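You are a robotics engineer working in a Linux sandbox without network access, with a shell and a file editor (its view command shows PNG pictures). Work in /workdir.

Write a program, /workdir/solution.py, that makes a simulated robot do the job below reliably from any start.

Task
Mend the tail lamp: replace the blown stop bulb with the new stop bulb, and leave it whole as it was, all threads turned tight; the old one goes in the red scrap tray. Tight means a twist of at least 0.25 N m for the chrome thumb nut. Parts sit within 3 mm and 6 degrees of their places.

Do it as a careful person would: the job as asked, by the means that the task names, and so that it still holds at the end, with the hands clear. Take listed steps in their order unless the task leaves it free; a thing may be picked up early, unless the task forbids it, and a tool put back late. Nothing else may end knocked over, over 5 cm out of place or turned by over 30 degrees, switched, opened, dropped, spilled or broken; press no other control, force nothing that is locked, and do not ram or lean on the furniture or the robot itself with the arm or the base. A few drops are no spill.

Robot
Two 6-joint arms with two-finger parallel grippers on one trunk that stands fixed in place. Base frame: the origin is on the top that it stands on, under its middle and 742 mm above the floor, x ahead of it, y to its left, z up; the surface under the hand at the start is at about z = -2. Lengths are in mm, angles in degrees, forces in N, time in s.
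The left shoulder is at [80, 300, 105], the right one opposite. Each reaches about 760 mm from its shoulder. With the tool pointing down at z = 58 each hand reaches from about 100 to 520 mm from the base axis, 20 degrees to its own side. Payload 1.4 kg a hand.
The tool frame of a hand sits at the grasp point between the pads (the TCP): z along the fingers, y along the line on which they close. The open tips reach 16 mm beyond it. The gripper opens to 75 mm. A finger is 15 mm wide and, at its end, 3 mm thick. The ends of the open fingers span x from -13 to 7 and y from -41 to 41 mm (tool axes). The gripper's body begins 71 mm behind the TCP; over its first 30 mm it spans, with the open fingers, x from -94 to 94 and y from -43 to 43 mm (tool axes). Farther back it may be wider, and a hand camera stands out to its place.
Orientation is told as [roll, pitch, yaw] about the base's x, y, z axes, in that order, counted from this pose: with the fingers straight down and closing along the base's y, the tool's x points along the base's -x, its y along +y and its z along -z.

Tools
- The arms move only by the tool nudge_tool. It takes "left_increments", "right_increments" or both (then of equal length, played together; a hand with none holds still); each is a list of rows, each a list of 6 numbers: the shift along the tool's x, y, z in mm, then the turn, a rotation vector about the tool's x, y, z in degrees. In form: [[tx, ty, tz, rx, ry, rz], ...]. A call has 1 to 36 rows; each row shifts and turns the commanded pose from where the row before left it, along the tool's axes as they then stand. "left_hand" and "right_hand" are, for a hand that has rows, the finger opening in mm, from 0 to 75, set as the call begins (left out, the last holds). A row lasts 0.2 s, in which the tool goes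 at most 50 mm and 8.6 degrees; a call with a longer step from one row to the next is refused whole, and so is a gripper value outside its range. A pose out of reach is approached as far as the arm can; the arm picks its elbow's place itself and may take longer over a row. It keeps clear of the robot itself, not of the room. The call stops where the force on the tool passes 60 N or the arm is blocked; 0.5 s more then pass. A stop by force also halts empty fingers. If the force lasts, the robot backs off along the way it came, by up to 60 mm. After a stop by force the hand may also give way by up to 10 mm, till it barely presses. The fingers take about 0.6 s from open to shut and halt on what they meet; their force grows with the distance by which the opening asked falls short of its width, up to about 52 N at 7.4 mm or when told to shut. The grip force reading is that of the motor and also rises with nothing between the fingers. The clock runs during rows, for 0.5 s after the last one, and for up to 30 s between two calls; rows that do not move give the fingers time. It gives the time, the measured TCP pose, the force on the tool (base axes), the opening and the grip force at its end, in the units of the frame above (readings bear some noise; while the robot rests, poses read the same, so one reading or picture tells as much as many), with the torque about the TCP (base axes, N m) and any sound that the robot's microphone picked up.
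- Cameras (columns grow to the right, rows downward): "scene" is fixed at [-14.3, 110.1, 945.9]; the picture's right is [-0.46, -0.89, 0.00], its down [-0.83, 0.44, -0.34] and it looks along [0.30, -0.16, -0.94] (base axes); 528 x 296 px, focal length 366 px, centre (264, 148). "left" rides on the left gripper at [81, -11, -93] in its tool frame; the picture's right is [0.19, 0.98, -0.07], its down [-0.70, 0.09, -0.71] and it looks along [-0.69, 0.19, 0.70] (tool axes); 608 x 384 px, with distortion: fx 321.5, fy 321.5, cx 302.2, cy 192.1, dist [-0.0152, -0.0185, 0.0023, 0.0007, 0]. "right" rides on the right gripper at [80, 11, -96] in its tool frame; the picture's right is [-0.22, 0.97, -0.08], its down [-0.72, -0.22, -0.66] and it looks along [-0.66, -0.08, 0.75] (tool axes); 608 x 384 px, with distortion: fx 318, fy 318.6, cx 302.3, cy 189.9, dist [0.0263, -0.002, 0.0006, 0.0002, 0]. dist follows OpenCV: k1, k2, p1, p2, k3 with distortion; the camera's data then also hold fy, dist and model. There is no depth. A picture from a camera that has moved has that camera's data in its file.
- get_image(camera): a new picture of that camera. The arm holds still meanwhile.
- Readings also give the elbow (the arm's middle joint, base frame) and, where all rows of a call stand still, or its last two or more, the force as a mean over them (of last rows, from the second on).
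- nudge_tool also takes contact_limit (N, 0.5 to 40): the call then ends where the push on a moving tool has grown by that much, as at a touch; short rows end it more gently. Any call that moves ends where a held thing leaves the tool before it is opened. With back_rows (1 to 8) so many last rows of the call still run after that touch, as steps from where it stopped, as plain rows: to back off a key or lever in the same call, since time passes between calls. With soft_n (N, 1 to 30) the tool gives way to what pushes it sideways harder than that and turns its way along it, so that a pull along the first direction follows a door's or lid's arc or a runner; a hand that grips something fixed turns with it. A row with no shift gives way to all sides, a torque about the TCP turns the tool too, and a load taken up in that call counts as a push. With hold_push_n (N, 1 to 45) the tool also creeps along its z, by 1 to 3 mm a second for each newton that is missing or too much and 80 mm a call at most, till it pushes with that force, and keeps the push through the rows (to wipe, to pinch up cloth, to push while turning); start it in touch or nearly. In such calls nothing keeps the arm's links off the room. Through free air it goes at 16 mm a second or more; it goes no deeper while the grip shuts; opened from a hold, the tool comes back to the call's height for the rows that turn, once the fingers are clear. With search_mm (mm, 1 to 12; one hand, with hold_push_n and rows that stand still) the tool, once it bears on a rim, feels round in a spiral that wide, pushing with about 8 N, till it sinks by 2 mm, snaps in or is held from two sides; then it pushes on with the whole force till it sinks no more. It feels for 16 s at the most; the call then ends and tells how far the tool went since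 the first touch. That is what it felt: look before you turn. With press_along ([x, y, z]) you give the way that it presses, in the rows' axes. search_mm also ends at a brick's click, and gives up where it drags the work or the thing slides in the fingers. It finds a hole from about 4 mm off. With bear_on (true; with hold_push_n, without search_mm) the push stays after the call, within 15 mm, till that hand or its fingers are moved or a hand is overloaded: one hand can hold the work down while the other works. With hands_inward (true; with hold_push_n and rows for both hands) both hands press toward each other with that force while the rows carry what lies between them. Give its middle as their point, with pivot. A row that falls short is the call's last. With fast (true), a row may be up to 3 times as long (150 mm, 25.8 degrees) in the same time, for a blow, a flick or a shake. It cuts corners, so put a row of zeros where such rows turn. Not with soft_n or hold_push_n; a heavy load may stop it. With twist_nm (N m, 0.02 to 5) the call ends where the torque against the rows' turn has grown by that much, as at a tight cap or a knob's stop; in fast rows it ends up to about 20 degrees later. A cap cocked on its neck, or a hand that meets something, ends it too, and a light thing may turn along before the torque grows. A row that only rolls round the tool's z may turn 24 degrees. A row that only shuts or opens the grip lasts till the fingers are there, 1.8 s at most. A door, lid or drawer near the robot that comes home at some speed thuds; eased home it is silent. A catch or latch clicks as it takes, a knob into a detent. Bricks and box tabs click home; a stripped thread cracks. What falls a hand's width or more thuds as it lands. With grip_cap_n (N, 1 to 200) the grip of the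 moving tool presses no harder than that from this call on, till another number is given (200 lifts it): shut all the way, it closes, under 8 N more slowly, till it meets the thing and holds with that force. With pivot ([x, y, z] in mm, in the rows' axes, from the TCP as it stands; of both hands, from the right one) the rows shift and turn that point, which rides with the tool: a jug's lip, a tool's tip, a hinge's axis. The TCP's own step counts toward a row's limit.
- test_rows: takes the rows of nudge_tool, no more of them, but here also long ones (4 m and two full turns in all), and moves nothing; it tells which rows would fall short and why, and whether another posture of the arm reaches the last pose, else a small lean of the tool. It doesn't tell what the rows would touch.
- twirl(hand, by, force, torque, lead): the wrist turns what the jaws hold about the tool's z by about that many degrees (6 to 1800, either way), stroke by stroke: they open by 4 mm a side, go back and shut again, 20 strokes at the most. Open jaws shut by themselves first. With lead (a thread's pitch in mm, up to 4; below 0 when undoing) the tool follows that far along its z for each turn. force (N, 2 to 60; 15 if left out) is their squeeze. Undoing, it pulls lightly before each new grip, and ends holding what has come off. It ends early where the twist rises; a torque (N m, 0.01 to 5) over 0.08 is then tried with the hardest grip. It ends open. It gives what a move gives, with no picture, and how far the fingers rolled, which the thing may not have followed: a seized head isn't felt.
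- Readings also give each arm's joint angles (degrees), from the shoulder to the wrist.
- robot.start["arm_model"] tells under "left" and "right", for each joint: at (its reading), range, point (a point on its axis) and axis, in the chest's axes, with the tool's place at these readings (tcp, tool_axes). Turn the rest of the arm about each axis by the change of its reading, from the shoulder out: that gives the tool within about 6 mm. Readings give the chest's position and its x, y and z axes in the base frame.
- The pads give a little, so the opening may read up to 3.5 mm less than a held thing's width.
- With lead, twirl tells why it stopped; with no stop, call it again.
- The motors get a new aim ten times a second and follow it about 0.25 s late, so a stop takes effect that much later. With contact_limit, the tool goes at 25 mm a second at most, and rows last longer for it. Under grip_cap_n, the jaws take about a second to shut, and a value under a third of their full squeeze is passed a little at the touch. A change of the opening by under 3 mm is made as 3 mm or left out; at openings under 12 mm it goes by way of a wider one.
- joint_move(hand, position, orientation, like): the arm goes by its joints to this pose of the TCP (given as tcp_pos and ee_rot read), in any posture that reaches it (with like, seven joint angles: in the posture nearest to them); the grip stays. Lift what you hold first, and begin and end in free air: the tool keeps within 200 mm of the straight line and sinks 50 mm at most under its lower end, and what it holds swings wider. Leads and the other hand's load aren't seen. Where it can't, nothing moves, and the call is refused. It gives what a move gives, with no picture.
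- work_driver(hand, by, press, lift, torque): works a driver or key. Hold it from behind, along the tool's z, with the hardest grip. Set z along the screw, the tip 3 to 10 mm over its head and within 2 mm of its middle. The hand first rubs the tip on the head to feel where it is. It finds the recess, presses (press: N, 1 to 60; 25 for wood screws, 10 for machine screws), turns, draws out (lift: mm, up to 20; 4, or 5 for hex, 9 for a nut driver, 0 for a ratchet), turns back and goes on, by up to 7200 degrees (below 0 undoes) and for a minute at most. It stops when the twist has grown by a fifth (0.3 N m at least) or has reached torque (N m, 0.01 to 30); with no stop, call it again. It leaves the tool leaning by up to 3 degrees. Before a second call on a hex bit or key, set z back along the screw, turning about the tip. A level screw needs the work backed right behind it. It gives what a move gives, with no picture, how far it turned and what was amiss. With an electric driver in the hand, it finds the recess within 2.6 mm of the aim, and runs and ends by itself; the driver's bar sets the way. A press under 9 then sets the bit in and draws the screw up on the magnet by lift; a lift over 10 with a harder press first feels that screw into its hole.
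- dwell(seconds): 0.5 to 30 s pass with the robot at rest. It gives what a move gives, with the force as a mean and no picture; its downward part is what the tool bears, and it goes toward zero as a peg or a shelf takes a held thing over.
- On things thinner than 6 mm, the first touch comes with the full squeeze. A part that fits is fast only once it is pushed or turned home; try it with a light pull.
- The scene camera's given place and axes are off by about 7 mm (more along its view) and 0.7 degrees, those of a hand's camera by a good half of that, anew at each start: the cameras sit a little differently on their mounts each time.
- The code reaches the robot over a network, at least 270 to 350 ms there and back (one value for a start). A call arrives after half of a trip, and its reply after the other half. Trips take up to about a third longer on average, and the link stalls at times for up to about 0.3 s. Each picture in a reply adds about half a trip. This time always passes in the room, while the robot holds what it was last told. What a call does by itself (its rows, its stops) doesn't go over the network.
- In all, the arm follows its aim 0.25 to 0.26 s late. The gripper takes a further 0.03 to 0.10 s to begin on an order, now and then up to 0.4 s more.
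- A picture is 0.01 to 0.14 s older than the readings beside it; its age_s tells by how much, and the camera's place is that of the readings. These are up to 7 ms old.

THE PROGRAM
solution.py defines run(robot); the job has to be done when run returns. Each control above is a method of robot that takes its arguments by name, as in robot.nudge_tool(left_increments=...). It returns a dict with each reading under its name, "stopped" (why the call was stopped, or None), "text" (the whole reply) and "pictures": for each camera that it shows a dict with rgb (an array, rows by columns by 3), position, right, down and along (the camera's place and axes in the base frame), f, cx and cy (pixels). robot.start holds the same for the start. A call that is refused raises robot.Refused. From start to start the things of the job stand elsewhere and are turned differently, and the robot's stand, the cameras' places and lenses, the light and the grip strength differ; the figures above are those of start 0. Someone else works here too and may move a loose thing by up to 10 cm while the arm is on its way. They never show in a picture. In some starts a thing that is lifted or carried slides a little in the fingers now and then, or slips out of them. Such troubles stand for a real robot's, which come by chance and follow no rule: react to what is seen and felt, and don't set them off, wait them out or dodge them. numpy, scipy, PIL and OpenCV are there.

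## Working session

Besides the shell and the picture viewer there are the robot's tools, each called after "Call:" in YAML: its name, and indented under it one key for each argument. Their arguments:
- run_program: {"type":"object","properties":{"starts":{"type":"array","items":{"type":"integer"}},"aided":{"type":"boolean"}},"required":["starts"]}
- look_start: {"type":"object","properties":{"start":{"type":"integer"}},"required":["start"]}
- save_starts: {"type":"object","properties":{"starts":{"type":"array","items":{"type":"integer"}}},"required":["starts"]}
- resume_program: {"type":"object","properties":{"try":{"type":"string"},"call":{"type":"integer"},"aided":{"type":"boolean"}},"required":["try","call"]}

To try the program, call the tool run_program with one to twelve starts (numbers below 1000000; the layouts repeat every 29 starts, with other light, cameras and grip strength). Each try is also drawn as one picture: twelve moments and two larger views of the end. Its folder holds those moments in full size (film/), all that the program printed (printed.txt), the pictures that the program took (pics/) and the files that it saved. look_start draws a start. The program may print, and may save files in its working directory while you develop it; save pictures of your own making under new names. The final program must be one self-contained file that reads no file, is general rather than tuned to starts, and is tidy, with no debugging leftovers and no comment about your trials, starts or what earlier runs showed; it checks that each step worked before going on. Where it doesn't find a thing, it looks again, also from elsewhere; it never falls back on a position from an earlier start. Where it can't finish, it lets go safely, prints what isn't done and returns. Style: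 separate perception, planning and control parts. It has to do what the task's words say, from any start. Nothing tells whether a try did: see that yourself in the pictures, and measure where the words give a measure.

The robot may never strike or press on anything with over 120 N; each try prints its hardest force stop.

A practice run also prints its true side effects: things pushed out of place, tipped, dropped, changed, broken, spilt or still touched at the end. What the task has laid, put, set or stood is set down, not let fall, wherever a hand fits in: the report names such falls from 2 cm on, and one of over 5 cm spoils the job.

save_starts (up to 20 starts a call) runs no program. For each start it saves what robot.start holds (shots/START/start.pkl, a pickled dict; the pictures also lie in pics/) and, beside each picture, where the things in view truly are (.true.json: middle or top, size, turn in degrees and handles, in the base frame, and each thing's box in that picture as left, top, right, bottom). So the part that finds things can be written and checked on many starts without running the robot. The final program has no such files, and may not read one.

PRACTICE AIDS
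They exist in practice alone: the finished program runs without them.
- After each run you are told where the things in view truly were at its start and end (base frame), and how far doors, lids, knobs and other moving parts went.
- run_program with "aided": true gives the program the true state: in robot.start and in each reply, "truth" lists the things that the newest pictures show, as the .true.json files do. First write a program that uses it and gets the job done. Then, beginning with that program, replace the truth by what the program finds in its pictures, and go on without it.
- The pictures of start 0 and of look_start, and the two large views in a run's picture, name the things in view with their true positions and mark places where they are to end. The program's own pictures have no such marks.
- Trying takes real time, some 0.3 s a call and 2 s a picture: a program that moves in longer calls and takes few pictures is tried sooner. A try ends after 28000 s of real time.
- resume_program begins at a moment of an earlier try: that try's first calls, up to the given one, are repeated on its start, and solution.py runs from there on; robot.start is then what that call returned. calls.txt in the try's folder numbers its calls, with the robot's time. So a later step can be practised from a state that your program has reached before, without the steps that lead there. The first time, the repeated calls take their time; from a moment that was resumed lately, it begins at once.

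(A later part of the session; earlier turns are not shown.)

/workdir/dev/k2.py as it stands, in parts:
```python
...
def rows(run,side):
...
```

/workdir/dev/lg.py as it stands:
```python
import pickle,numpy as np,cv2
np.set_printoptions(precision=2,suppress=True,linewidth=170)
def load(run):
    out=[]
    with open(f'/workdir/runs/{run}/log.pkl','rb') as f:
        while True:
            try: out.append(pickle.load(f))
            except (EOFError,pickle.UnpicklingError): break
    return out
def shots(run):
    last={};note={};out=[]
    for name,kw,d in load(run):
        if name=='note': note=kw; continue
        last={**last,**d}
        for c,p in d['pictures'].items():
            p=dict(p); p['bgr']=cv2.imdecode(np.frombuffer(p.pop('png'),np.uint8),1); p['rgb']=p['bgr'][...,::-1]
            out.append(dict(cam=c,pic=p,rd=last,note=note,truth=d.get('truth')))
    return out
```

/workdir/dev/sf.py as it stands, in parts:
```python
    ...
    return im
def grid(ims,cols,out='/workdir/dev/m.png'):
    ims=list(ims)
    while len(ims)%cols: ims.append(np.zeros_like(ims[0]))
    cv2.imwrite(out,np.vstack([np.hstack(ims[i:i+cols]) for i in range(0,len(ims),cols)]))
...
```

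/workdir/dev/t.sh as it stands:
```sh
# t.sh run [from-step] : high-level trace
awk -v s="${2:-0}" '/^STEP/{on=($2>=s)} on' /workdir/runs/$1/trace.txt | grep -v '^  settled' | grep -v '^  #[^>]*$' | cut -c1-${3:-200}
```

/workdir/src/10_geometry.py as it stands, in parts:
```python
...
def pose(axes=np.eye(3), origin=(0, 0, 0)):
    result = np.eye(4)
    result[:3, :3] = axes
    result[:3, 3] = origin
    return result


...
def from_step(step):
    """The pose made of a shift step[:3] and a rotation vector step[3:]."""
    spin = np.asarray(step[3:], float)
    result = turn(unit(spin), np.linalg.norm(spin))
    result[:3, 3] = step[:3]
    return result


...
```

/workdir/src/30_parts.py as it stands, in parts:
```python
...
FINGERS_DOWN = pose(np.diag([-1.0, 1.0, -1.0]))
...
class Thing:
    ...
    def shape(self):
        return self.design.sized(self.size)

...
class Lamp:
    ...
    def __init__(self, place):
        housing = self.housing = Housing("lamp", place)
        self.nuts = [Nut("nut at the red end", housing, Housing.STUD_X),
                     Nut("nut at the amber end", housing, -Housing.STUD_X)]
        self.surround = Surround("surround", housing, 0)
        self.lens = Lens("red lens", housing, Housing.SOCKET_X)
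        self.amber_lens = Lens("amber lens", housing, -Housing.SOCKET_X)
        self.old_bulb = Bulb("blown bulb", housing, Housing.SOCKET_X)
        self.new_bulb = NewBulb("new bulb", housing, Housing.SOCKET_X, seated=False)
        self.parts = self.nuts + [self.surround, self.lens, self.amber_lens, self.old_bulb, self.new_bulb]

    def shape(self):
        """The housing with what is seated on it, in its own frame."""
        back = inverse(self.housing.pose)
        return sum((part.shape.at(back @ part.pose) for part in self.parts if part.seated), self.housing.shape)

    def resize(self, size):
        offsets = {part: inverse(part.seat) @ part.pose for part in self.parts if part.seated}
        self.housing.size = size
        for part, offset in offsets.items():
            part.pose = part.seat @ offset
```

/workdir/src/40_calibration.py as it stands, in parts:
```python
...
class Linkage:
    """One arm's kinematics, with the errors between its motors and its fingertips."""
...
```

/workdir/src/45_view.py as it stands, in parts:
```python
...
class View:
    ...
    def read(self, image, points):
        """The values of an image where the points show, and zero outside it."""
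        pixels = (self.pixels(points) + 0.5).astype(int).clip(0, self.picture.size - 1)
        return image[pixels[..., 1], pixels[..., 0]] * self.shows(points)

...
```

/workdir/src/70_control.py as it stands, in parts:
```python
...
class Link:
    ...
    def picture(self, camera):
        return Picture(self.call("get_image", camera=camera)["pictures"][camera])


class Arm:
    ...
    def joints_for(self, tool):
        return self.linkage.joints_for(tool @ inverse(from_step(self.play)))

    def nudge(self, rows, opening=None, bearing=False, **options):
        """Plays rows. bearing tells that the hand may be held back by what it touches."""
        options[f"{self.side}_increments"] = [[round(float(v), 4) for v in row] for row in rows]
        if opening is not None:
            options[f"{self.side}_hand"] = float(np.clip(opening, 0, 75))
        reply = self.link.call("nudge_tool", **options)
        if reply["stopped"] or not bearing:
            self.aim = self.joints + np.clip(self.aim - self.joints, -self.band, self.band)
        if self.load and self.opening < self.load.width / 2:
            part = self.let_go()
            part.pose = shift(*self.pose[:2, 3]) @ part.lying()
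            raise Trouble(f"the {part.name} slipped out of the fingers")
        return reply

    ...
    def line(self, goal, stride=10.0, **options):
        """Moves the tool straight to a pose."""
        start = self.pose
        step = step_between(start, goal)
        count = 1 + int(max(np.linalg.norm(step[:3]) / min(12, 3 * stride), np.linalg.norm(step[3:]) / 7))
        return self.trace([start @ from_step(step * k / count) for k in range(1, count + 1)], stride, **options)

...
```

```bash
cd /workdir && sh dev/t.sh 014_start0 6 230 | sed 's/  */ /g; s/ size 2.*//; s/nut at the //' | awk '/^STEP 10/{n=1} n{n++} n<32'
```

```text
STEP 6 put in the new bulb call 259 t 791.0 cpu 104
sight 263 right m0.67/107 play [-2.07 1.86 1.79 0.38 0.5 -0.09]
confirm new bulb 263 m0.24/86 score 0.89 NO [400.5 -54. 11.6] tilt 81.0 yaw 36.7 
confirm new bulb 263 m0.15/54 score 0.34 NO [ 464.2 -200.5 11.6] tilt 81.0 yaw -82.5 
sight 265 right m0.00/0 play [0. 0. 0. 0. 0. 0.]
confirm new bulb 265 m0.65/87 score 0.88 [387.1 -67.6 13.9] tilt 81.0 yaw -142.8 [-2.9 -5.1 2.3] ERR [-1.4 -1.9 1.9] ttilt 81
sight 267 right m0.62/94 play [-1. 0.52 -0.28 0.06 0. -0.01]
confirm new bulb 267 m0.24/89 score 0.88 NO [403.1 -52.3 11.6] tilt 81.0 yaw 40.0 
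confirm new bulb 267 m0.18/59 score 0.33 NO [ 467.3 -205.2 11.6] tilt 81.0 yaw -84.0 
sight 269 right m0.68/131 play [ 0.21 -0.71 0.83 0.1 -0.17 0.03]
confirm new bulb 269 m0.63/67 score 0.77 [386.3 -66.1 12.9] tilt 81.0 yaw -142.4 [-2.7 -2.1 1.4] ERR [-2.3 -0.4 1. ] ttilt 81
sight 271 right m0.66/94 play [-1.32 1.84 1.22 0.43 0.02 0.04]
confirm new bulb 271 m0.66/64 score 0.8 [387.6 -65.3 11.8] tilt 81.0 yaw -142.9 [-2.3 -1. 0.3] ERR [-0.9 0.3 -0.1] ttilt 81
carry new bulb right 38.5 RELAY [386.4 -66.2 18.7] tilt 13.0 yaw 37.1 4.2 s
sight 273 right m0.69/53 play [0. 0. 0. 0. 0. 0.]
confirm new bulb 273 m0.62/81 score 0.81 [385.7 -67.3 13. ] tilt 80.9 yaw -144.1 [-1.9 -2. 1.2] ERR [-2.7 -1.9 1.1] ttilt 81
sight 279 right m0.67/47 play [0. 0. 0. 0. 0. 0.]
inhand new bulb [(0.78, 64), (0.77, 64)] [-0.83 -0.09 -0.22 -1.14 -1.41 -0. ] ERR [-2.7 -2.6 1.7] ttilt 81
sight 283 right m0.50/345 play [ 1.02 -0.16 0.19 0.05 -0.11 -0.04]
inhand new bulb [(0.67, 63), (0.69, 61)] [-0.08 -0.08 0.16 0.63 0.3 0. ] ERR [ 0.3 -5.3 2.2] ttilt 82
hover new bulb [ 190. -150. 11.6] tilt 81.0 yaw -82.5 q [ 48. -19. 136. 53. 78. -48.]
 #286 nudge contact_limit=4 right=13 t=859.6 [ 185.5 -155.1 18.1] [ 1.1 -15.2 97.4] [0.3 0.6 0.4] w 21.8 20.2 >> stopped in row 8 (right hand): the force on the tool changed by as much as was asked; the commanded pose now lie
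 #287 nudge contact_limit=4 right=9 t=861.1 [ 185.1 -154.9 17.9] [ 1.2 -15.1 97.3] [-0.9 -1.2 1.7] w 21.8 20.6 >> stopped in row 3 (right hand): the force on the tool changed by as much as was asked; the commanded pose now l
release new bulb [ 188.6 -151.3 14.5] tilt 81.4 yaw -81.9 vs seat [-98.78 -21.57 -49.08]
sight 291 right m0.48/378 play [-0.34 0.47 0.51 0. -0.04 0.38]
confirm new bulb 291 m0.18/86 score 0.89 NO [ 185.1 -130.3 11.6] tilt 81.0 yaw 98.3 
confirm new bulb 291 m0.32/31 score 0.76 NO [ 101.6 -198.3 11.6] tilt 81.0 yaw -6.7 
confirm new bulb 291 m0.16/73 score 0.27 NO [ 243.6 -246.3 11.6] tilt 81.0 yaw -100.0 
sight 293 right m0.58/389 play [ 0.71 0.32 0.05 0.17 -0.1 -0.15]
confirm new bulb 293 m0.45/75 score 0.88 [ 188. -148.5 12. ] tilt 81.0 yaw -81.7 [ 0.8 -2.7 0.4] ERR [-0.4 -2.4 0.1] ttilt 81
sight 295 right m0.49/415 play [-0.37 0.25 0.24 0.01 -0.09 0.32]
confirm new bulb 295 m0.18/86 score 0.89 NO [ 184.5 -131. 11.5] tilt 81.0 yaw 100.0 
confirm new bulb 295 m0.18/69 score 0.53 NO [ 252. -237.5 11.5] tilt 81.0 yaw -90.0 
sight 297 right m0.51/410 play [-0.25 -0.67 0.5 0.17 0.03 0.24]
confirm new bulb 297 m0.29/83 score 0.89 NO [ 183.6 -132.3 11.5] tilt 81.0 yaw 115.0 
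confirm new bulb 297 m0.26/54 score 0.62 NO [ 48.6 -34.8 11.5] tilt 81.0 yaw -110.0 
 #299 nudge right=2 right_hand=75.0 t=885.4 [ 83.3 -181.5 79.6] [ 5.2 -4.7 37.2] [-0.3 1.1 1.4] w 74.6 0.0 >> right hand out of reach, approached as far as the arm can: row 1 (row 1: the arm would meet the robot's body; shor
sight 300 right m0.54/103 play [-0.97 -0.93 -1.08 0.49 -0.14 -0.01]
confirm new bulb 300 m0.40/61 score 0.48 [ 192.7 -148.3 11.8] tilt 81.0 yaw -66.6 [-2.9 -4. 0.2] ERR [ 2. -2.8 -0.1] ttilt 81
sight 303 right m0.52/352 play [ 0.07 0.64 -0.02 -0.08 -0.03 -0. ]
confirm new bulb 303 m0.22/85 score 0.89 NO [ 184.7 -131.3 11.6] tilt 81.0 yaw 106.7 
confirm new bulb 303 m0.25/61 score 0.43 NO [ 319.7 -261.3 11.6] tilt 81.0 yaw -20.0 
sight 306 right m0.50/218 play [ 0.18 0.07 0.09 -0.04 0.01 -0.05]
confirm new bulb 306 m0.57/65 score 0.88 [ 188. -148.2 12.4] tilt 81.0 yaw -78.0 [ 0.1 -3.9 0.9] ERR [-1. -2.2 0.5] ttilt 81
sight 310 right m0.48/381 play [-0.52 0.78 0.41 -0.04 -0. 0.08]
confirm new bulb 310 m0.19/88 score 0.89 NO [ 185.2 -130.7 11.6] tilt 81.0 yaw 97.5 
confirm new bulb 310 m0.31/23 score 0.75 NO [ 102. -198.2 11.6] tilt 81.0 yaw -10.0 
confirm new bulb 310 m0.14/68 score 0.34 NO [ 246. -240.2 11.6] tilt 81.0 yaw -110.0 
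leads new bulb [[188.0, -145.0], [424.0, 206.0], [601.0, 239.0], [46.0, 32.0], [302.0, 617.0]] 6.2
sight 331 right m0.53/358 play [ 0.26 0.36 0.02 -0.01 0.07 0.02]
confirm new bulb 331 m0.20/82 score 0.89 NO [ 184.1 -131.4 11.6] tilt 81.0 yaw 110.0 
confirm new bulb 331 m0.36/28 score 0.66 NO [ 54.1 -18.4 11.6] tilt 81.0 yaw -90.0 
confirm new bulb 331 m0.23/64 score 0.43 NO [ 318.1 -258.4 11.6] tilt 81.0 yaw -10.0 
sight 335 left m0.00/0 play [0. 0. 0. 0. 0. 0.]
confirm new bulb 335 m0.18/62 score 0.68 NO [427. 214. 11.6] tilt 81.0 yaw 180.0 
confirm new bulb 335 m0.21/53 score 0.37 NO [605. 237. 11.6] tilt 81.0 yaw 20.0 
sight 338 left m0.50/306 play [ 0.04 0.49 -0.79 -0.17 0.24 -0.08]
sight 342 right m0.60/452 play [-0.08 -0.45 0. 0.14 -0.23 -0.15]
confirm new bulb 342 m0.18/56 score 0.35 NO [ 463.8 -217.4 11.6] tilt 81.0 yaw -93.3 
sight 345 right m0.57/356 play [-0.04 1.26 -0.43 0.24 -0.12 -0.24]
confirm new bulb 345 m0.18/44 score 0.29 NO [ 466.5 -209.7 11.6] tilt 81.0 yaw -77.5 
sight 348 left m0.00/0 play [0. 0. 0. 0. 0. 0.]
sight 350 left m0.52/176 play [-0.07 0.05 -0.08 -0.03 -0.06 0.01]
confirm new bulb 350 m0.41/19 score 0.42 NO [ 71. -51. 11.6] tilt 81.0 yaw 100.0 
sight 353 left m0.00/0 play [0. 0. 0. 0. 0. 0.]
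confirm new bulb 353 m0.24/52 score 0.29 NO [449.2 552. 11.6] tilt 81.0 yaw -76.0 
sight 356 right m0.00/0 play [0. 0. 0. 0. 0. 0.]
confirm new bulb 356 m0.24/71 score 0.18 NO [ 494.5 -235.5 11.6] tilt 81.0 yaw -178.3 
sight 360 right m0.45/546 play [ 0.24 -0.32 -0.04 0.11 -0.03 0.2 ]
confirm new bulb 360 m0.54/77 score 0.89 [ 187.5 -148.3 13.1] tilt 81.0 yaw -81.9 [ 0.2 -2.3 1.5] ERR [-0.8 -2.2 1.2] ttilt 81
sight 362 right m0.50/386 play [0.21 0.03 0.39 0.02 0. 0.3 ]
confirm new bulb 362 m0.21/87 score 0.89 NO [ 185.5 -132.3 11.6] tilt 81.0 yaw 100.0 
confirm new bulb 362 m0.34/18 score 0.39 NO [ 110.5 -198.3 11.6] tilt 81.0 yaw -10.0 
confirm new bulb 362 m0.15/67 score 0.35 NO [ 251.5 -240.3 11.6] tilt 81.0 yaw -90.0 
sight 365 right m0.55/210 play [ 0.65 -0.86 0.03 0.06 -0.28 0.12]
sight 368 right m0.52/241 play [ 0.69 0.06 -0.44 -0.05 -0.09 -0.15]
confirm new bulb 368 m0.20/42 score 0.27 NO [ 461.6 -229.1 11.6] tilt 81.0 yaw -90.0 
sight 371 right m0.00/0 play [0. 0. 0. 0. 0. 0.]
sight 374 right m0.00/0 play [0. 0. 0. 0. 0. 0.]
confirm new bulb 374 m0.44/12 score 0.28 NO [ 374. -272. 11.6] tilt 81.0 yaw -140.0 
sight 377 right m0.74/65 play [-0.29 -0.56 -0.03 -0.01 -0.03 0.07]
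confirm new bulb 377 m0.28/35 score 0.8 NO [ 383. -372.5 11.6] tilt 81.0 yaw 155.0 
sight 379 right m0.79/65 play [ 0.37 -0.05 -0.05 0.01 -0.38 0.02]
sight 383 right m0.00/0 play [0. 0. 0. 0. 0. 0.]
sight 388 left m0.00/0 play [0. 0. 0. 0. 0. 0.]
confirm new bulb 388 m0.18/63 score 0.61 NO [419. 190. 11.6] tilt 81.0 yaw -120.0 
sight 390 left m0.00/0 play [0. 0. 0. 0. 0. 0.]
confirm new bulb 390 m0.26/41 score 0.34 NO [446.8 554.5 11.6] tilt 81.0 yaw -100.0 
sight 392 left m0.00/0 play [0. 0. 0. 0. 0. 0.]
confirm new bulb 392 m0.29/45 score 0.43 NO [434. 634. 11.6] tilt 81.0 yaw -150.0 
confirm new bulb 392 m0.14/54 score 0.28 NO [245. 614.5 11.6] tilt 81.0 yaw -177.5 
sight 396 right m0.00/0 play [0. 0. 0. 0. 0. 0.]
confirm new bulb 396 m0.23/45 score 0.49 NO [ 354.5 -405.5 11.6] tilt 81.0 yaw 95.0 
sight 398 right m0.00/0 play [0. 0. 0. 0. 0. 0.]
confirm new bulb 398 m0.31/50 score 0.43 NO [ 302. -254. 11.6] tilt 81.0 yaw 165.0 
sight 402 right m0.52/315 play [ 0.14 0.15 0.27 -0.16 0.02 0.39]
confirm new bulb 402 m0.17/86 score 0.89 NO [ 186. -131. 11.6] tilt 81.0 yaw 100.0 
confirm new bulb 402 m0.23/77 score 0.53 NO [ 311. -251. 11.6] tilt 81.0 yaw 0.0 
confirm new bulb 402 m0.22/45 score 0.28 NO [ 338. -402.5 11.6] tilt 81.0 yaw -120.0 
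sight 405 right m0.48/607 play [-0.07 -0.13 0.12 0.32 0.12 0.14]
sight 408 right m0.48/229 play [ 0.25 -0.58 0.36 0.14 -0.09 0.07]
sight 411 left m0.00/0 play [0. 0. 0. 0. 0. 0.]
sight 414 left m0.00/0 play [0. 0. 0. 0. 0. 0.]
sight 416 left m0.00/0 play [0. 0. 0. 0. 0. 0.]
confirm new bulb 416 m0.23/39 score 0.29 NO [260. 610. 11.6] tilt 81.0 yaw -40.0 
sight 419 right m0.00/0 play [0. 0. 0. 0. 0. 0.]
confirm new bulb 419 m0.18/49 score 0.33 NO [ 245.5 -455. 11.6] tilt 81.0 yaw 110.0 
 #423 nudge left=10 left_hand=75.0 t=1195.0 [ 141.8 -221.3 80.8] [ 29.2 -37.1 -125.5] [ 0.3 3.5 -0.3] w 74.5 0.0 >> left hand out of reach, approached as far as the arm can: row 9 (row 9: the arm would meet the robot's body;
sight 424 left m0.00/0 play [0. 0. 0. 0. 0. 0.]
confirm new bulb 424 m0.15/42 score 0.38 NO [ 148. -284. 11.6] tilt 81.0 yaw 30.0 
confirm new bulb 424 m0.15/63 score 0.27 NO [ 41.5 -246.5 11.6] tilt 81.0 yaw -150.0 
confirm new bulb 424 m0.37/26 score 0.42 NO [ 277. -385.2 11.6] tilt 81.0 yaw 102.5 
sight 427 left m0.61/227 play [-0.08 -1.17 0.19 -0.08 -0.01 0.29]
confirm new bulb 427 m0.30/49 score 0.76 NO [ 182.9 -143.8 11.6] tilt 81.0 yaw 140.0 
confirm new bulb 427 m0.12/50 score 0.5 NO [ 241. -122. 11.6] tilt 81.0 yaw 93.3 
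sight 429 left m0.50/282 play [-0.61 -0.47 -0.31 0. 0.03 -0.05]
confirm new bulb 429 m0.47/70 score 0.66 [ 189.5 -146.7 10.6] tilt 81.0 yaw -80.7 [-0.5 3.8 -1. ] ERR [ 1. -0.6 -1.4] ttilt 81
sight 431 left m0.51/348 play [-0.2 -0.35 -0.03 0.02 0.25 0.26]
confirm new bulb 431 m0.46/97 score 0.85 [ 188.3 -148. 12.5] tilt 81.1 yaw -82.3 [0.2 0.7 0.9] ERR [ 0.1 -1.8 0.6] ttilt 81
carry new bulb right 16.6 direct [ 188.8 -151.2 18.7] tilt 28.1 yaw -82.3 0.1 s
sight 435 right m0.57/320 play [-0.7 -1.08 0.28 0.07 -0.07 -0.18]
confirm new bulb 435 m0.59/86 score 0.57 [ 188. -147.9 13.9] tilt 81.0 yaw -82.1 [-0.3 0.1 1.4] ERR [-0.2 -1.7 2. ] ttilt 81
sight 442 right m0.58/319 play [-0.3 -0.22 0.21 -0.06 0.02 -0.22]
inhand new bulb [(0.58, 86), (0.58, 85)] [ 0.34 0.07 -0.15 0.01 -3.47 0. ] ERR [ 0. -1.9 0.8] ttilt 81
sight 445 right m0.47/400 play [ 0.84 -0.82 -0.53 0.06 -0.19 -0.09]
inhand new bulb [(0.48, 92), (0.5, 94)] [-2.4 0.15 -0.15 0.23 2.98 -0. ] ERR [-0.3 -5.2 0.8] ttilt 4
hover new bulb [ 287.4 -129.9 63.9] tilt 0.0 yaw 82.5 q [ 17. -17. 132. 39. 46. -55.]
sight 450 right m0.41/458 play [-0.2 0.01 -0.39 0.05 0.13 0.01]
inhand new bulb [(0.47, 92), (0.5, 95)] [-0.36 0.18 0.02 -0.13 0.73 -0. ] ERR [-0.8 -5.8 1.2] ttilt 1
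ease at [ 5.96 4.35 16.48] [-1.4 -0.5 3.7]
 #463 nudge hold_push_n=6.0 press_along=[0.82 0.04 0.57] search_mm=4 right=5 t=1296.0 [ 297.3 -128.7 76.7] [-22.1 -59.7 104. ] [1.2 2. 7.3] w 21.8 19.6 >> the right tool went since the first touch: [0.1, -1.5, -3.4]
pressed (6,) {'search_mm': 4} [ 5.41 -0.16 12.1 ] [2.1 1.4 2.7]
release new bulb [ 292.8 -129.9 75.7] tilt 10.4 yaw 85.3 vs seat [ 5.41 -0.16 12.1 ]
STEP 7 press home the new bulb call 468 t 1304.8 cpu 213
carry new bulb right 5.6 direct [ 287.4 -129.7 79.1] tilt 0.0 yaw -67.5 0.3 s
sight 471 right m0.56/443 play [-0.34 0.24 -0.54 -0.06 0.28 -0.06]
inseat new bulb m0.35/35 [-1.82 -2.93 -9.05 -0.04 0.27 0. ] ERR [ 0.3 4.3 -13.3] ttilt 82
sight 473 right m0.56/443 play [-0.59 0.26 -1.03 -0.07 0.25 -0.02]
pressed (30,) {'rows': 20} [ 1.15 0.38 -11.53] [-1.6 -4.5 22.7]
release new bulb [ 288.6 -129.4 52.1] tilt 0.3 yaw -67.5 vs seat [ 1.15 0.38 -11.53]
sight 486 right m0.57/415 play [ 0.64 0.77 -1.75 0.23 0.58 0.19]
inseat new bulb m0.36/24 [ -1.04 1.52 -12.6 -0.04 -0.13 -0. ] ERR [ -0.2 2.9 -16.9] ttilt 82
STEP 8 put back the red lens call 486 t 1341.5 cpu 219
sight 489 right m0.00/0 play [0. 0. 0. 0. 0. 0.]
confirm red lens 489 m0.54/162 score 0.68 [ 407.9 -281. 0.7] tilt 0.1 yaw 37.1 [1.2 1.2 0.7] ERR [ 0.9 -1.1 0.4] ttilt 0
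carry red lens right 3.9 direct [ 407.8 -280.9 26.7] tilt 0.1 yaw 37.1 0.0 s
sight 491 right m0.60/56 play [0. 0. 0. 0. 0. 0.]
confirm red lens 491 m0.68/183 score 0.87 [ 407.3 -279.6 1.2] tilt 0.2 yaw 37.3 [-0.5 1.4 0.5] ERR [0.3 0.3 0.9] ttilt 0
sight 504 right m0.57/57 play [0. 0. 0. 0. 0. 0.]
inhand red lens [(0.63, 174), (0.63, 174)] [-1.12 -0.17 0.05 -0.12 1.18 -0.03] ERR [-0.2 -1.3 1.2] ttilt 1
sight 507 right m0.62/127 play [-0.53 0.35 0.22 0.21 0.37 -0.05]
inhand red lens [(0.64, 173), (0.64, 173)] [-0.2 -0.11 0.08 0.05 0.2 -0.3 ] ERR [-0.4 -0.2 0.3] ttilt 1
hover red lens [ 287.4 -129.7 48.2] tilt 0.0 yaw 97.5 q [ 42. 7. 98. 75. 87. -56.]
sight 513 right m0.66/101 play [-0.31 0.37 -0.03 0.38 0.27 -0.15]
inhand red lens [(0.64, 174), (0.64, 174)] [ 0.04 0.07 0.02 -0.05 -0.21 0.24] ERR [ 0.1 -1.1 0.7] ttilt 2
ease at [-0.34 -0.65 0.39] [1. 1.5 6.1]
release red lens [ 286.9 -130.4 49. ] tilt 0.5 yaw 97.6 vs seat [-0.54 -0.66 0.78]
sight 528 right m0.61/420 play [-0.51 0.08 0.87 -0.02 -0.09 -0.31]
inseat red lens m0.69/187 [ 0.08 -0.09 0.38 0.1 0.23 0.24] ERR [ 0.4 -0.4 0.3] ttilt 0
STEP 9 put back the surround call 528 t 1419.6 cpu 229
sight 530 right m0.00/0 play [0. 0. 0. 0. 0. 0.]
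confirm surround 530 m0.78/336 score 0.81 [ 2.621e+02 -3.810e+02 2.000e-01] tilt 0.3 yaw -67.7 [ 0.8 -2.6 0.2] ERR [ 0.7 -2.1 0.1] ttilt 0
carry surround right 5.1 direct [ 262. -381. 17.7] tilt 0.3 yaw -67.7 0.0 s
sight 532 right m0.00/0 play [0. 0. 0. 0. 0. 0.]
confirm surround 532 m0.90/297 score 0.63 [ 2.611e+02 -3.800e+02 3.000e-01] tilt 0.4 yaw -68.0 [-1. 1.1 0.2] ERR [-0.3 -1.1 0.2] ttilt 0
sight 544 right m0.00/0 play [0. 0. 0. 0. 0. 0.]
inhand surround [(0.82, 310), (0.82, 310)] [-0.77 -0.21 0.21 -0.02 0.17 0.26] ERR [ 0.3 -0.6 -0.1] ttilt 0
sight 547 right m0.56/321 play [ 0.39 -0.27 0.59 -0.18 -0.23 -0.65]
inhand surround [(0.78, 313), (0.78, 313)] [-0.02 0.07 0.16 -0.17 0.12 -0.06] ERR [ 0.4 -0.8 -0.2] ttilt 1
hover surround [282.4 -91.6 51.2] tilt 0.0 yaw 97.5 q [ 48. 13. 93. 75. 88. -49.]
sight 550 right m0.66/84 play [ 0.11 -0.09 0.23 -0.01 0.08 0.09]
inhand surround [(0.82, 269), (0.82, 269)] [ 0.17 -0.06 -0.13 0.07 0.01 -0. ] ERR [ 0.5 -1.2 -0.4] ttilt 0
ease at [-0. -0.62 -0.12] [0.7 0.7 3.9]
release surround [282.4 -93.2 51.4] tilt 0.2 yaw 97.5 vs seat [-0.01 -1.63 0.19]
sight 561 right m0.63/444 play [-0.23 -0.51 0.45 -0.16 -0.2 0.12]
inseat surround m0.74/90 [-0.07 0.11 -0.13 -0.19 0.04 -0.04] ERR [ 0.1 0.1 -0. ] ttilt 0
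STEP 10 screw on the red end call 561 t 1491.7 cpu 242
sight 564 right m0.63/208 play [-0.01 0.76 -0.3 -0.01 -0.06 -0.16]
confirm red end 564 m0.70/60 score 0.89 [ 307.6 -261.5 0.6] tilt 0.1 yaw 0.0 [-0.9 0.2 0.6] ERR [-0.1 -1.3 0.4] ttilt 0
carry red end right 5.6 direct [ 307.6 -261.5 20.1] tilt 0.1 yaw -60.0 0.2 s
sight 568 right m0.70/105 play [ 0.59 -0.08 0.16 0.09 -0.01 -0.1 ]
confirm red end 568 m0.66/76 score 0.88 [ 307.5 -260.8 1.4] tilt 0.0 yaw -60.0 [-0.2 0.8 0.8] ERR [-0.3 -0.5 1.2] ttilt 0
sight 579 right m0.70/108 play [-0.79 0.21 0.28 -0.06 -0.02 0.08]
inhand red end [(0.47, 63), (0.48, 65)] [-1.04 -0.06 -0.89 -0.07 0.18 -0. ] ERR [ 0.8 -0.1 0.5] ttilt 1
sight 582 right m0.64/277 play [ 0.14 -0.66 -0.19 -0.11 -0.01 0.33]
inhand red end [(0.5, 62), (0.53, 61)] [ 0.08 -0.12 -0.14 -0.08 0.34 -0. ] ERR [ 0.1 -0.3 -0.4] ttilt 0
hover red end [ 297. -202.3 59.9] tilt 0.0 yaw 7.5 q [ 19. 5. 103. 73. 89. 11.]
sight 585 right m0.66/297 play [-0.26 -0.5 -0.37 -0.1 -0.07 0.28]
inhand red end [(0.5, 62), (0.59, 65)] [ 6.39 -0.7 -5.63 -0.24 -7.17 -0. ] ERR [ 6.2 -0.3 -5.9] ttilt 1
ease at [2.07 0.57 5.73] [1.6 1.2 4.1]
release red end [ 298.8 -202. 66.1] tilt 0.4 yaw 7.7 vs seat [1.82 0.3 6.12]
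stroke right [ 10. 210.] [ 297. -202.3 79.4] tilt 0.0 yaw -82.5
sight 601 right m0.51/339 play [ 0.17 0.4 -0.48 -0.02 0.08 0.02]
inseat red end m0.16/81 None 
TROUBLE 609 the fingers missed the red end
stroke right [ 10. 210.] [ 297. -202.3 79.4] tilt 0.0 yaw -82.5
sight 611 right m0.52/339 play [ 0.89 0.41 -0.22 0.21 -0.21 -0.46]
inseat red end m0.15/78 None 
TROUBLE 619 the fingers missed the red end
stroke right [ 10. 210.] [ 297. -202.3 79.4] tilt 0.0 yaw -82.5
sight 621 right m0.50/340 play [ 0.41 -0.28 0.23 -0.1 -0.36 -0.59]
inseat red end m0.18/59 None 
TROUBLE 626 the fingers missed the red end
END 626
```

```bash
cd /workdir/dev && cat > o.py <<'E'
from lg import *
import sys
# o.py run cols scale WxH n[:fitindex,..|-][@x,y] ...   overlays of fits on picture after call n (crop centred on last shown fit)
L=load(sys.argv[1]); cols=int(sys.argv[2]); sc=float(sys.argv[3]); W,H=map(int,sys.argv[4].split('x')); P={}; F={}
for n,kw,d in L:
    if n=='fit': F.setdefault(kw['n'],[]).append(kw)
    elif n=='get_image': P[d['n']]=list(d['pictures'].values())[0]['png']
out=[]
for s in sys.argv[5:]:
    s,*c=s.split('@'); n,*k=s.split(':'); n=int(n); im=cv2.imdecode(np.frombuffer(P[n],np.uint8),1); im=cv2.resize((255*(im/255)**.8).astype(np.uint8),None,fx=sc,fy=sc,interpolation=cv2.INTER_CUBIC if sc>1 else cv2.INTER_AREA)
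    fs=F.get(n,[]); fs=fs if not k else [] if k[0]=='-' else [fs[int(i)] for i in k[0].split(',')]
    for f,col in zip(fs[::-1],[(0,255,0),(255,0,255),(0,255,255),(255,255,0)]*5):
        for p in f['px']: cv2.circle(im,tuple(int(v) for v in ((p+.5)*sc-.5)*16),14,col,-1,cv2.LINE_AA,4)
    m=np.array(list(map(float,c[0].split(','))))*sc if c else (fs[-1]['px'].min(0)+fs[-1]['px'].max(0))/2*sc if fs and len(fs[-1]['px']) and W<im.shape[1] else np.array(im.shape[1::-1])/2
    im=cv2.getRectSubPix(im,(W,H),(float(m[0]),float(m[1]))); cv2.putText(im,s,(3,14),0,.45,(0,255,255),1); out.append(im)
while len(out)%cols: out.append(out[0]*0)
cv2.imwrite('/workdir/dev/m.png',np.vstack([np.hstack(out[i:i+cols]) for i in range(0,len(out),cols)]))
E
python3 o.py 014_start0 4 2.6 330x330 585:1 585:2 585:1,2 123:1 442:1 445:1 450:2 471:1
```

```text
(no output)
```

View /workdir/dev/m.png

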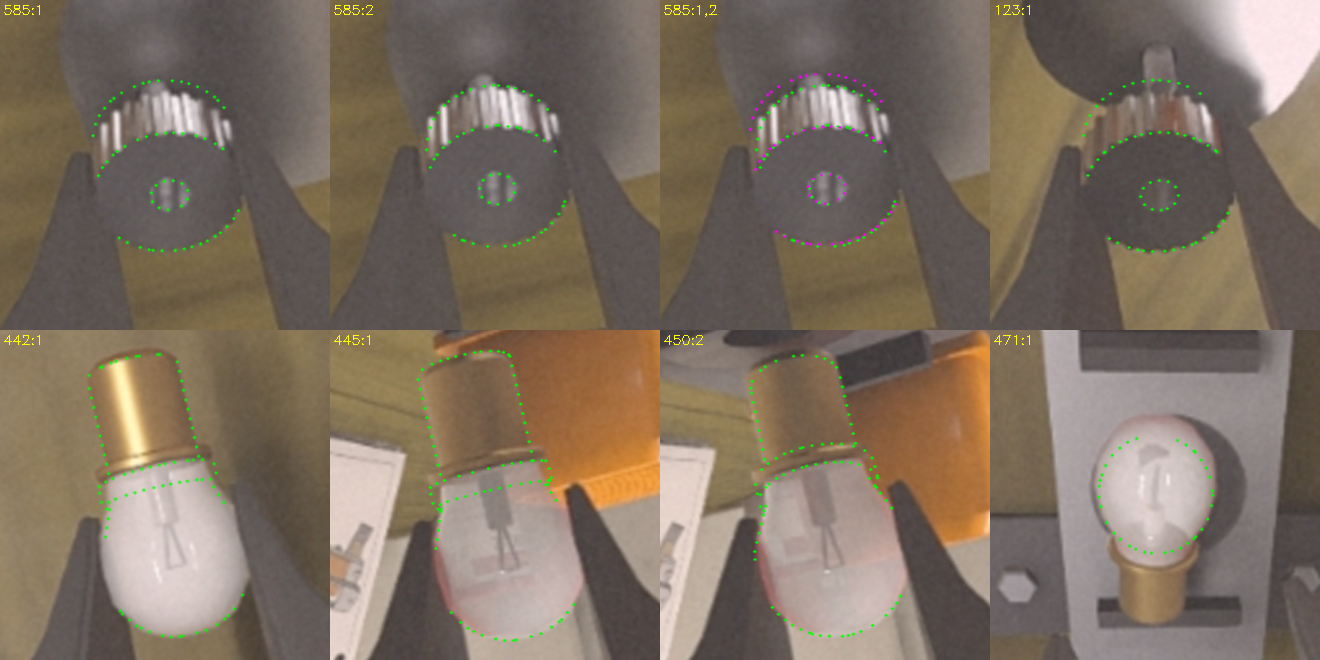

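```bash
cd /workdir && awk '/#44[3-9] |#45[0-9] |#46[0-5] /{print; p=1; next} /^  settled/{if(p)print} {p=0}' runs/014_start0/trace.txt | sed 's/  */ /g' | cut -c1-130; cd dev; python3 - <<'E'
from lg import *
for n,kw,d in load('014_start0'):
    if d.get('n') in (449,459,460,461,462,463): print(d['n'],d['right_joint angles'],d['right_torque'],np.sum(kw.get('right_increments',[[0]]),0))
E
```

```text
 #443 nudge right=23 t=1246.4 [ 284.8 -139.3 128.2] [ 0.3 -49.7 82.2] [-1.4 -1.5 -2.2] w 21.8 19.6 
 #444 nudge right=3 t=1247.9 [ 287.4 -136. 103.2] [ -0.9 -50.1 83.5] [ 0.4 -0.9 0.9] w 21.8 20.4 
 #445 get_i camera=right 
 #446 nudge right=3 t=1251.7 [ 284.1 -131.8 97.9] [ -0.2 -52.6 82.9] [ 1.8 -0.5 0.9] w 21.8 19.9 
 #447 nudge right=3 t=1253.2 [ 284.2 -132.7 98.7] [ 0.2 -52.6 82.4] [-1. 0.8 -1.7] w 21.8 20.2 
 #448 nudge right=2 t=1254.5 [ 285. -132.3 101. ] [ -0.3 -53.1 83. ] [-3. 0.6 -0.9] w 21.8 19.5 
 settled [ 0.81 -0.39 0.19 0.05 0.29 0.01]
 #449 nudge right=7 t=1256.8 [ 284.9 -132.5 85.9] [ -0.5 -53.2 83.2] [ 0.5 -1.1 0.4] w 21.8 19.6 
 #450 get_i camera=right 
 #451 nudge right=3 t=1260.0 [ 286.5 -133.2 82.3] [ -0.2 -53.7 83.2] [-0.3 0.9 0.4] w 21.8 19.5 
 #452 nudge right=2 t=1261.3 [ 286.7 -132.8 82.3] [ 0.1 -53.9 82.5] [1.9 1.2 1.4] w 21.8 20.1 
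 #453 nudge right=3 t=1262.8 [ 286.4 -132.6 82.2] [ -0.3 -53.9 83.1] [ 0.3 1.2 -0.7] w 21.8 20.1 
 #454 nudge right=2 t=1264.1 [ 286.5 -133.3 84.5] [ -0.8 -54.1 83.4] [ 0.4 0. -1.1] w 21.8 20.2 
 #455 nudge right=2 t=1265.3 [ 286.5 -133.3 84.5] [ -0.8 -54. 83.4] [-0.3 0.3 -0.1] w 21.8 20.0 
 #456 nudge right=2 t=1266.6 [ 286. -132.2 84.4] [ -0.7 -54. 83.4] [-0.3 -0.2 -1.3] w 21.8 19.8 
 #457 nudge right=2 t=1267.9 [ 286.3 -133.6 82.4] [ 0.2 -53.9 82.7] [-2. 0.2 -0.7] w 21.8 19.9 
 #458 nudge right=3 t=1269.5 [ 286.1 -133.4 82.3] [ 0.2 -53.9 82.7] [1.2 0.1 0.8] w 21.8 20.1 
 #459 nudge right=2 t=1270.7 [ 285.3 -133.5 82.5] [ 0.4 -53.8 82.6] [ 0.8 0.2 -0.5] w 21.8 20.3 
 #460 nudge right=2 t=1272.0 [ 286.5 -132.9 85.1] [ -0.6 -54. 82.9] [ 1.8 -0.3 1.3] w 21.8 19.9 
 settled [ 1.48 0.16 0.85 -0.37 0.13 -0.07]
 #461 nudge right=14 t=1275.7 [ 292.3 -128.9 81.8] [ -4.2 -55.7 86.6] [-1.4 -0.5 3.7] w 21.8 19.7 
 #462 nudge right=5 t=1277.6 [ 292.7 -128.7 82.3] [ -4.6 -55.9 87. ] [ 1. -0.5 -0.1] w 21.8 19.9 
 #463 nudge hold_push_n=6.0 press_along=[0.82 0.04 0.57] search_mm=4 right=5 t=1296.0 [ 297.3 -128.7 76.7] [-22.1 -59.7 104. ] [1.
 #464 nudge right=4 t=1297.7 [ 295.6 -130. 76.9] [-20.5 -59.2 102.6] [2.4 1.5 3.7] w 21.8 20.1 
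 #465 nudge right=4 t=1299.4 [ 293.3 -132.4 77.2] [-18.8 -58.7 100.8] [1.6 1.5 3.5] w 21.8 19.7 
449 [16.3, -17.0, 0.0, 137.2, 31.5, 42.9, -54.1] [-0.03, 0.04, 0.04] [16.4   1.59 11.29 -0.28  0.58  0.39]
459 [15.5, -16.3, 0.0, 137.8, 30.9, 41.8, -54.7] [-0.07, -0.03, 0.0] [-1.31 -0.31 -0.43  0.29 -0.01 -0.2 ]
460 [15.7, -16.9, 0.0, 137.8, 30.4, 42.1, -53.9] [0.05, -0.01, 0.01] [-1.09 -0.94 -0.1   0.39 -0.1  -0.24]
461 [15.6, -16.4, 0.0, 139.5, 25.9, 41.0, -54.3] [-0.02, 0.08, -0.07] [11.8  -0.17  8.43 -0.25  0.01 -0.13]
462 [15.6, -16.5, 0.0, 139.5, 25.7, 40.8, -54.4] [-0.01, 0.02, -0.01] [-14.27  -6.92  -3.51   1.18  -1.97  -2.23]
463 [13.5, -19.1, 0.0, 147.2, 13.5, 36.5, -57.9] [0.01, -0.01, -0.05] [0. 0. 0. 0. 0. 0.]
```

```bash
cd /workdir/dev && cat > all.py <<'E'
from lg import *
import glob,json,sys,time
exec(''.join(open(f).read() for f in sorted(glob.glob('/workdir/src/*.py'))))
def rpose(d,s): return pose(Rotation.from_euler('xyz',d[s+'_ee_rot'],degrees=True).as_matrix(),d[s+'_tcp_pos'])@FINGERS_DOWN
E
cat > j1.py <<'E'
from all import *
import matplotlib; matplotlib.use('Agg'); import matplotlib.pyplot as plt
K=Linkage('right'); last=None; rows=[]
for n,kw,d in load('014_start0'):
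    if 'right_tcp_pos' not in d: continue
    P=rpose(d,'right')
    if n=='nudge_tool' and 'right_increments' in kw:
        C=last.copy()
        for r in kw['right_increments']: C=C@from_step(r)
        rows.append((d['n'],K.joints_for(C)-K.joints_for(last),K.joints_for(P)-K.joints_for(last),K.joints_for(P),len(kw),d['right_finger_force']))
    last=P
for n,c,m,q,k,f in rows:
    if 446<=n<=460 or 514<=n<=523: print(n,' | '.join(f'{a:5.2f} {b:5.2f}' for a,b in zip(c,m)))
fig,ax=plt.subplots(2,3,figsize=(13,7))
for j,a in enumerate(ax.flat):
    for p,r in zip(rows,rows[1:]):
        if np.abs(r[1]).max()<2 and r[4]==1 and abs(r[1][j])>.01 and abs(p[2][j])>.06:
            same=p[2][j]*r[1][j]>0; a.plot(abs(r[1][j]),r[2][j]*np.sign(r[1][j]),'.',c='g' if same else plt.cm.autumn(np.clip((r[3][1]+20)/55,0,.85)))
    a.plot([0,1.5],[0,1.5],'k',lw=.5); a.set_title(f'J{j+1}'); a.grid()
plt.tight_layout(); plt.savefig('m.png',dpi=80)
E
python3 j1.py
```

```text
Traceback (most recent call last):
  File "/workdir/dev/j1.py", line 2, in <module>
    import matplotlib; matplotlib.use('Agg'); import matplotlib.pyplot as plt
    ^^^^^^^^^^^^^^^^^
ModuleNotFoundError: No module named 'matplotlib'
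```

View /workdir/dev/m.png

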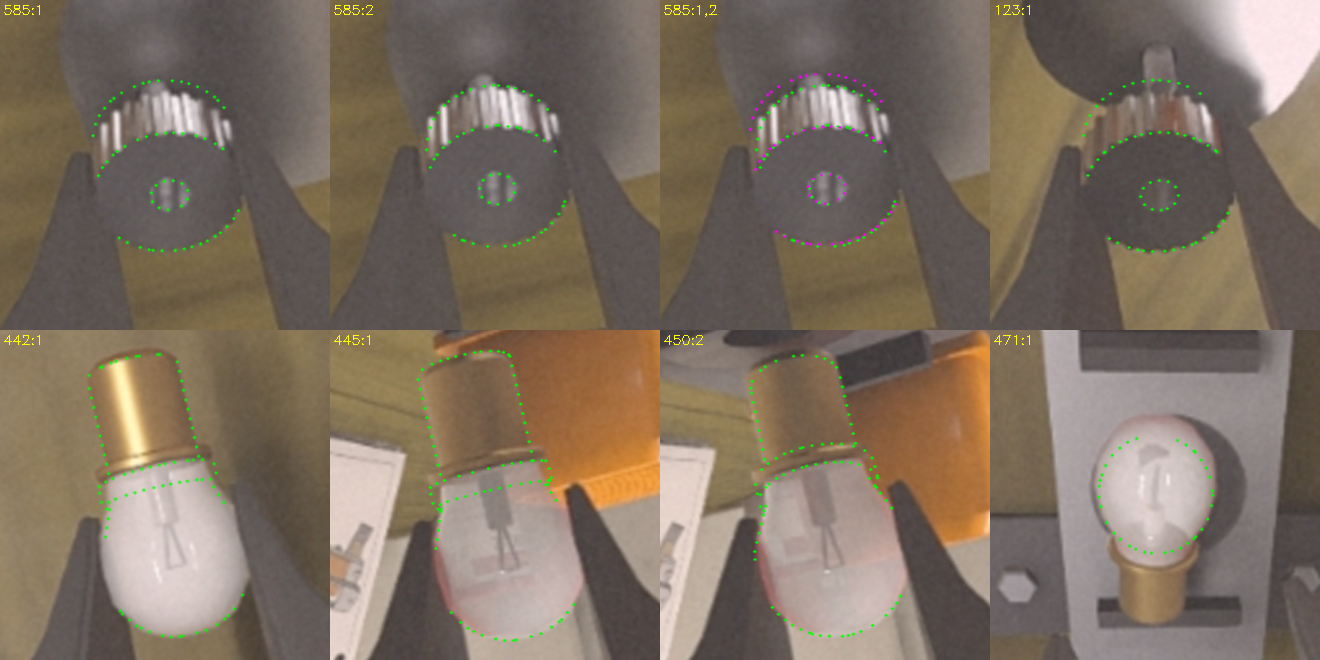

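```bash
cd /workdir/dev && python3 - <<'E'
s=open('j1.py').read()
s=s.replace("import matplotlib; matplotlib.use('Agg'); import matplotlib.pyplot as plt\n","")
s=s[:s.index('fig,ax')]+'''ims=[]
for j in range(6):
    im=np.full((300,320,3),255,np.uint8); T=lambda x,y:(int(10+x*200),int(270-y*200))
    for g in (0,.5,1,1.5): cv2.line(im,T(g,0),T(g,1.5),(200,)*3); cv2.line(im,T(0,g),T(1.5,g),(200,)*3)
    cv2.line(im,T(0,0),T(1.5,1.5),(0,0,0))
    for p,r in zip(rows,rows[1:]):
        if np.abs(r[1]).max()<2 and r[4]==1 and abs(r[1][j])>.01 and abs(p[2][j])>.06:
            same=p[2][j]*r[1][j]>0; cv2.circle(im,T(abs(r[1][j]),r[2][j]*np.sign(r[1][j])),2,(0,160,0) if same else (0,0,255) if r[3][1]<3 else (255,0,0),-1)
    ims.append(im)
cv2.imwrite('m.png',np.vstack([np.hstack(ims[:3]),np.hstack(ims[3:])]))
'''
s=s.replace(" or 514<=n<=523","")
open('j1.py','w').write(s)
E
python3 j1.py
```

```text
446 -0.65 -0.24 | -1.02 -0.74 |  2.49  2.99 | -3.25 -3.84 | -2.60 -2.27 |  1.23  1.38
447 -0.41 -0.26 | -0.00  0.03 | -0.59 -0.24 |  0.58  0.45 | -0.32 -0.12 | -0.39 -0.03
448 -0.15 -0.21 | -0.00 -0.12 | -0.26 -0.20 |  0.13  0.06 | -0.20 -0.49 | -0.36 -0.29
449  0.16 -0.08 |  1.34  0.86 |  3.42  3.02 | -4.08 -3.94 |  0.38 -0.10 | -0.00 -0.12
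451 -0.76 -0.66 |  0.49  0.91 |  0.75  0.37 | -1.21 -0.71 | -1.21 -0.89 | -0.35 -0.81
452  0.00  0.02 | -0.42 -0.17 |  0.18  0.28 | -0.27 -0.63 | -0.00  0.00 |  0.50  0.81
453  0.00  0.07 | -0.26 -0.05 | -0.59  0.05 |  0.36  0.03 |  0.00 -0.02 | -0.31 -0.33
454 -0.08 -0.21 | -0.21 -0.49 | -0.15 -0.08 |  0.34  0.28 |  0.00 -0.11 | -0.00 -0.08
455  0.12  0.06 |  0.35  0.01 | -0.07 -0.06 | -0.00  0.08 |  0.17  0.11 |  0.00  0.01
456  0.07  0.28 |  0.27 -0.01 |  0.00  0.05 | -0.00 -0.20 |  0.00  0.08 |  0.00  0.28
457 -0.22 -0.44 |  0.28  0.66 | -0.06 -0.16 |  0.17  0.43 | -0.00 -0.32 | -0.18 -0.54
458  0.23  0.06 | -0.39 -0.04 |  0.66  0.06 | -0.26 -0.08 |  0.26  0.03 |  0.37  0.08
459  0.16  0.05 | -0.34 -0.07 |  0.00 -0.07 | -0.18  0.33 |  0.24  0.03 |  0.28 -0.05
460  0.12  0.19 | -0.27 -0.73 |  0.10  0.16 | -0.50 -0.71 |  0.20  0.37 |  0.33  0.89
```

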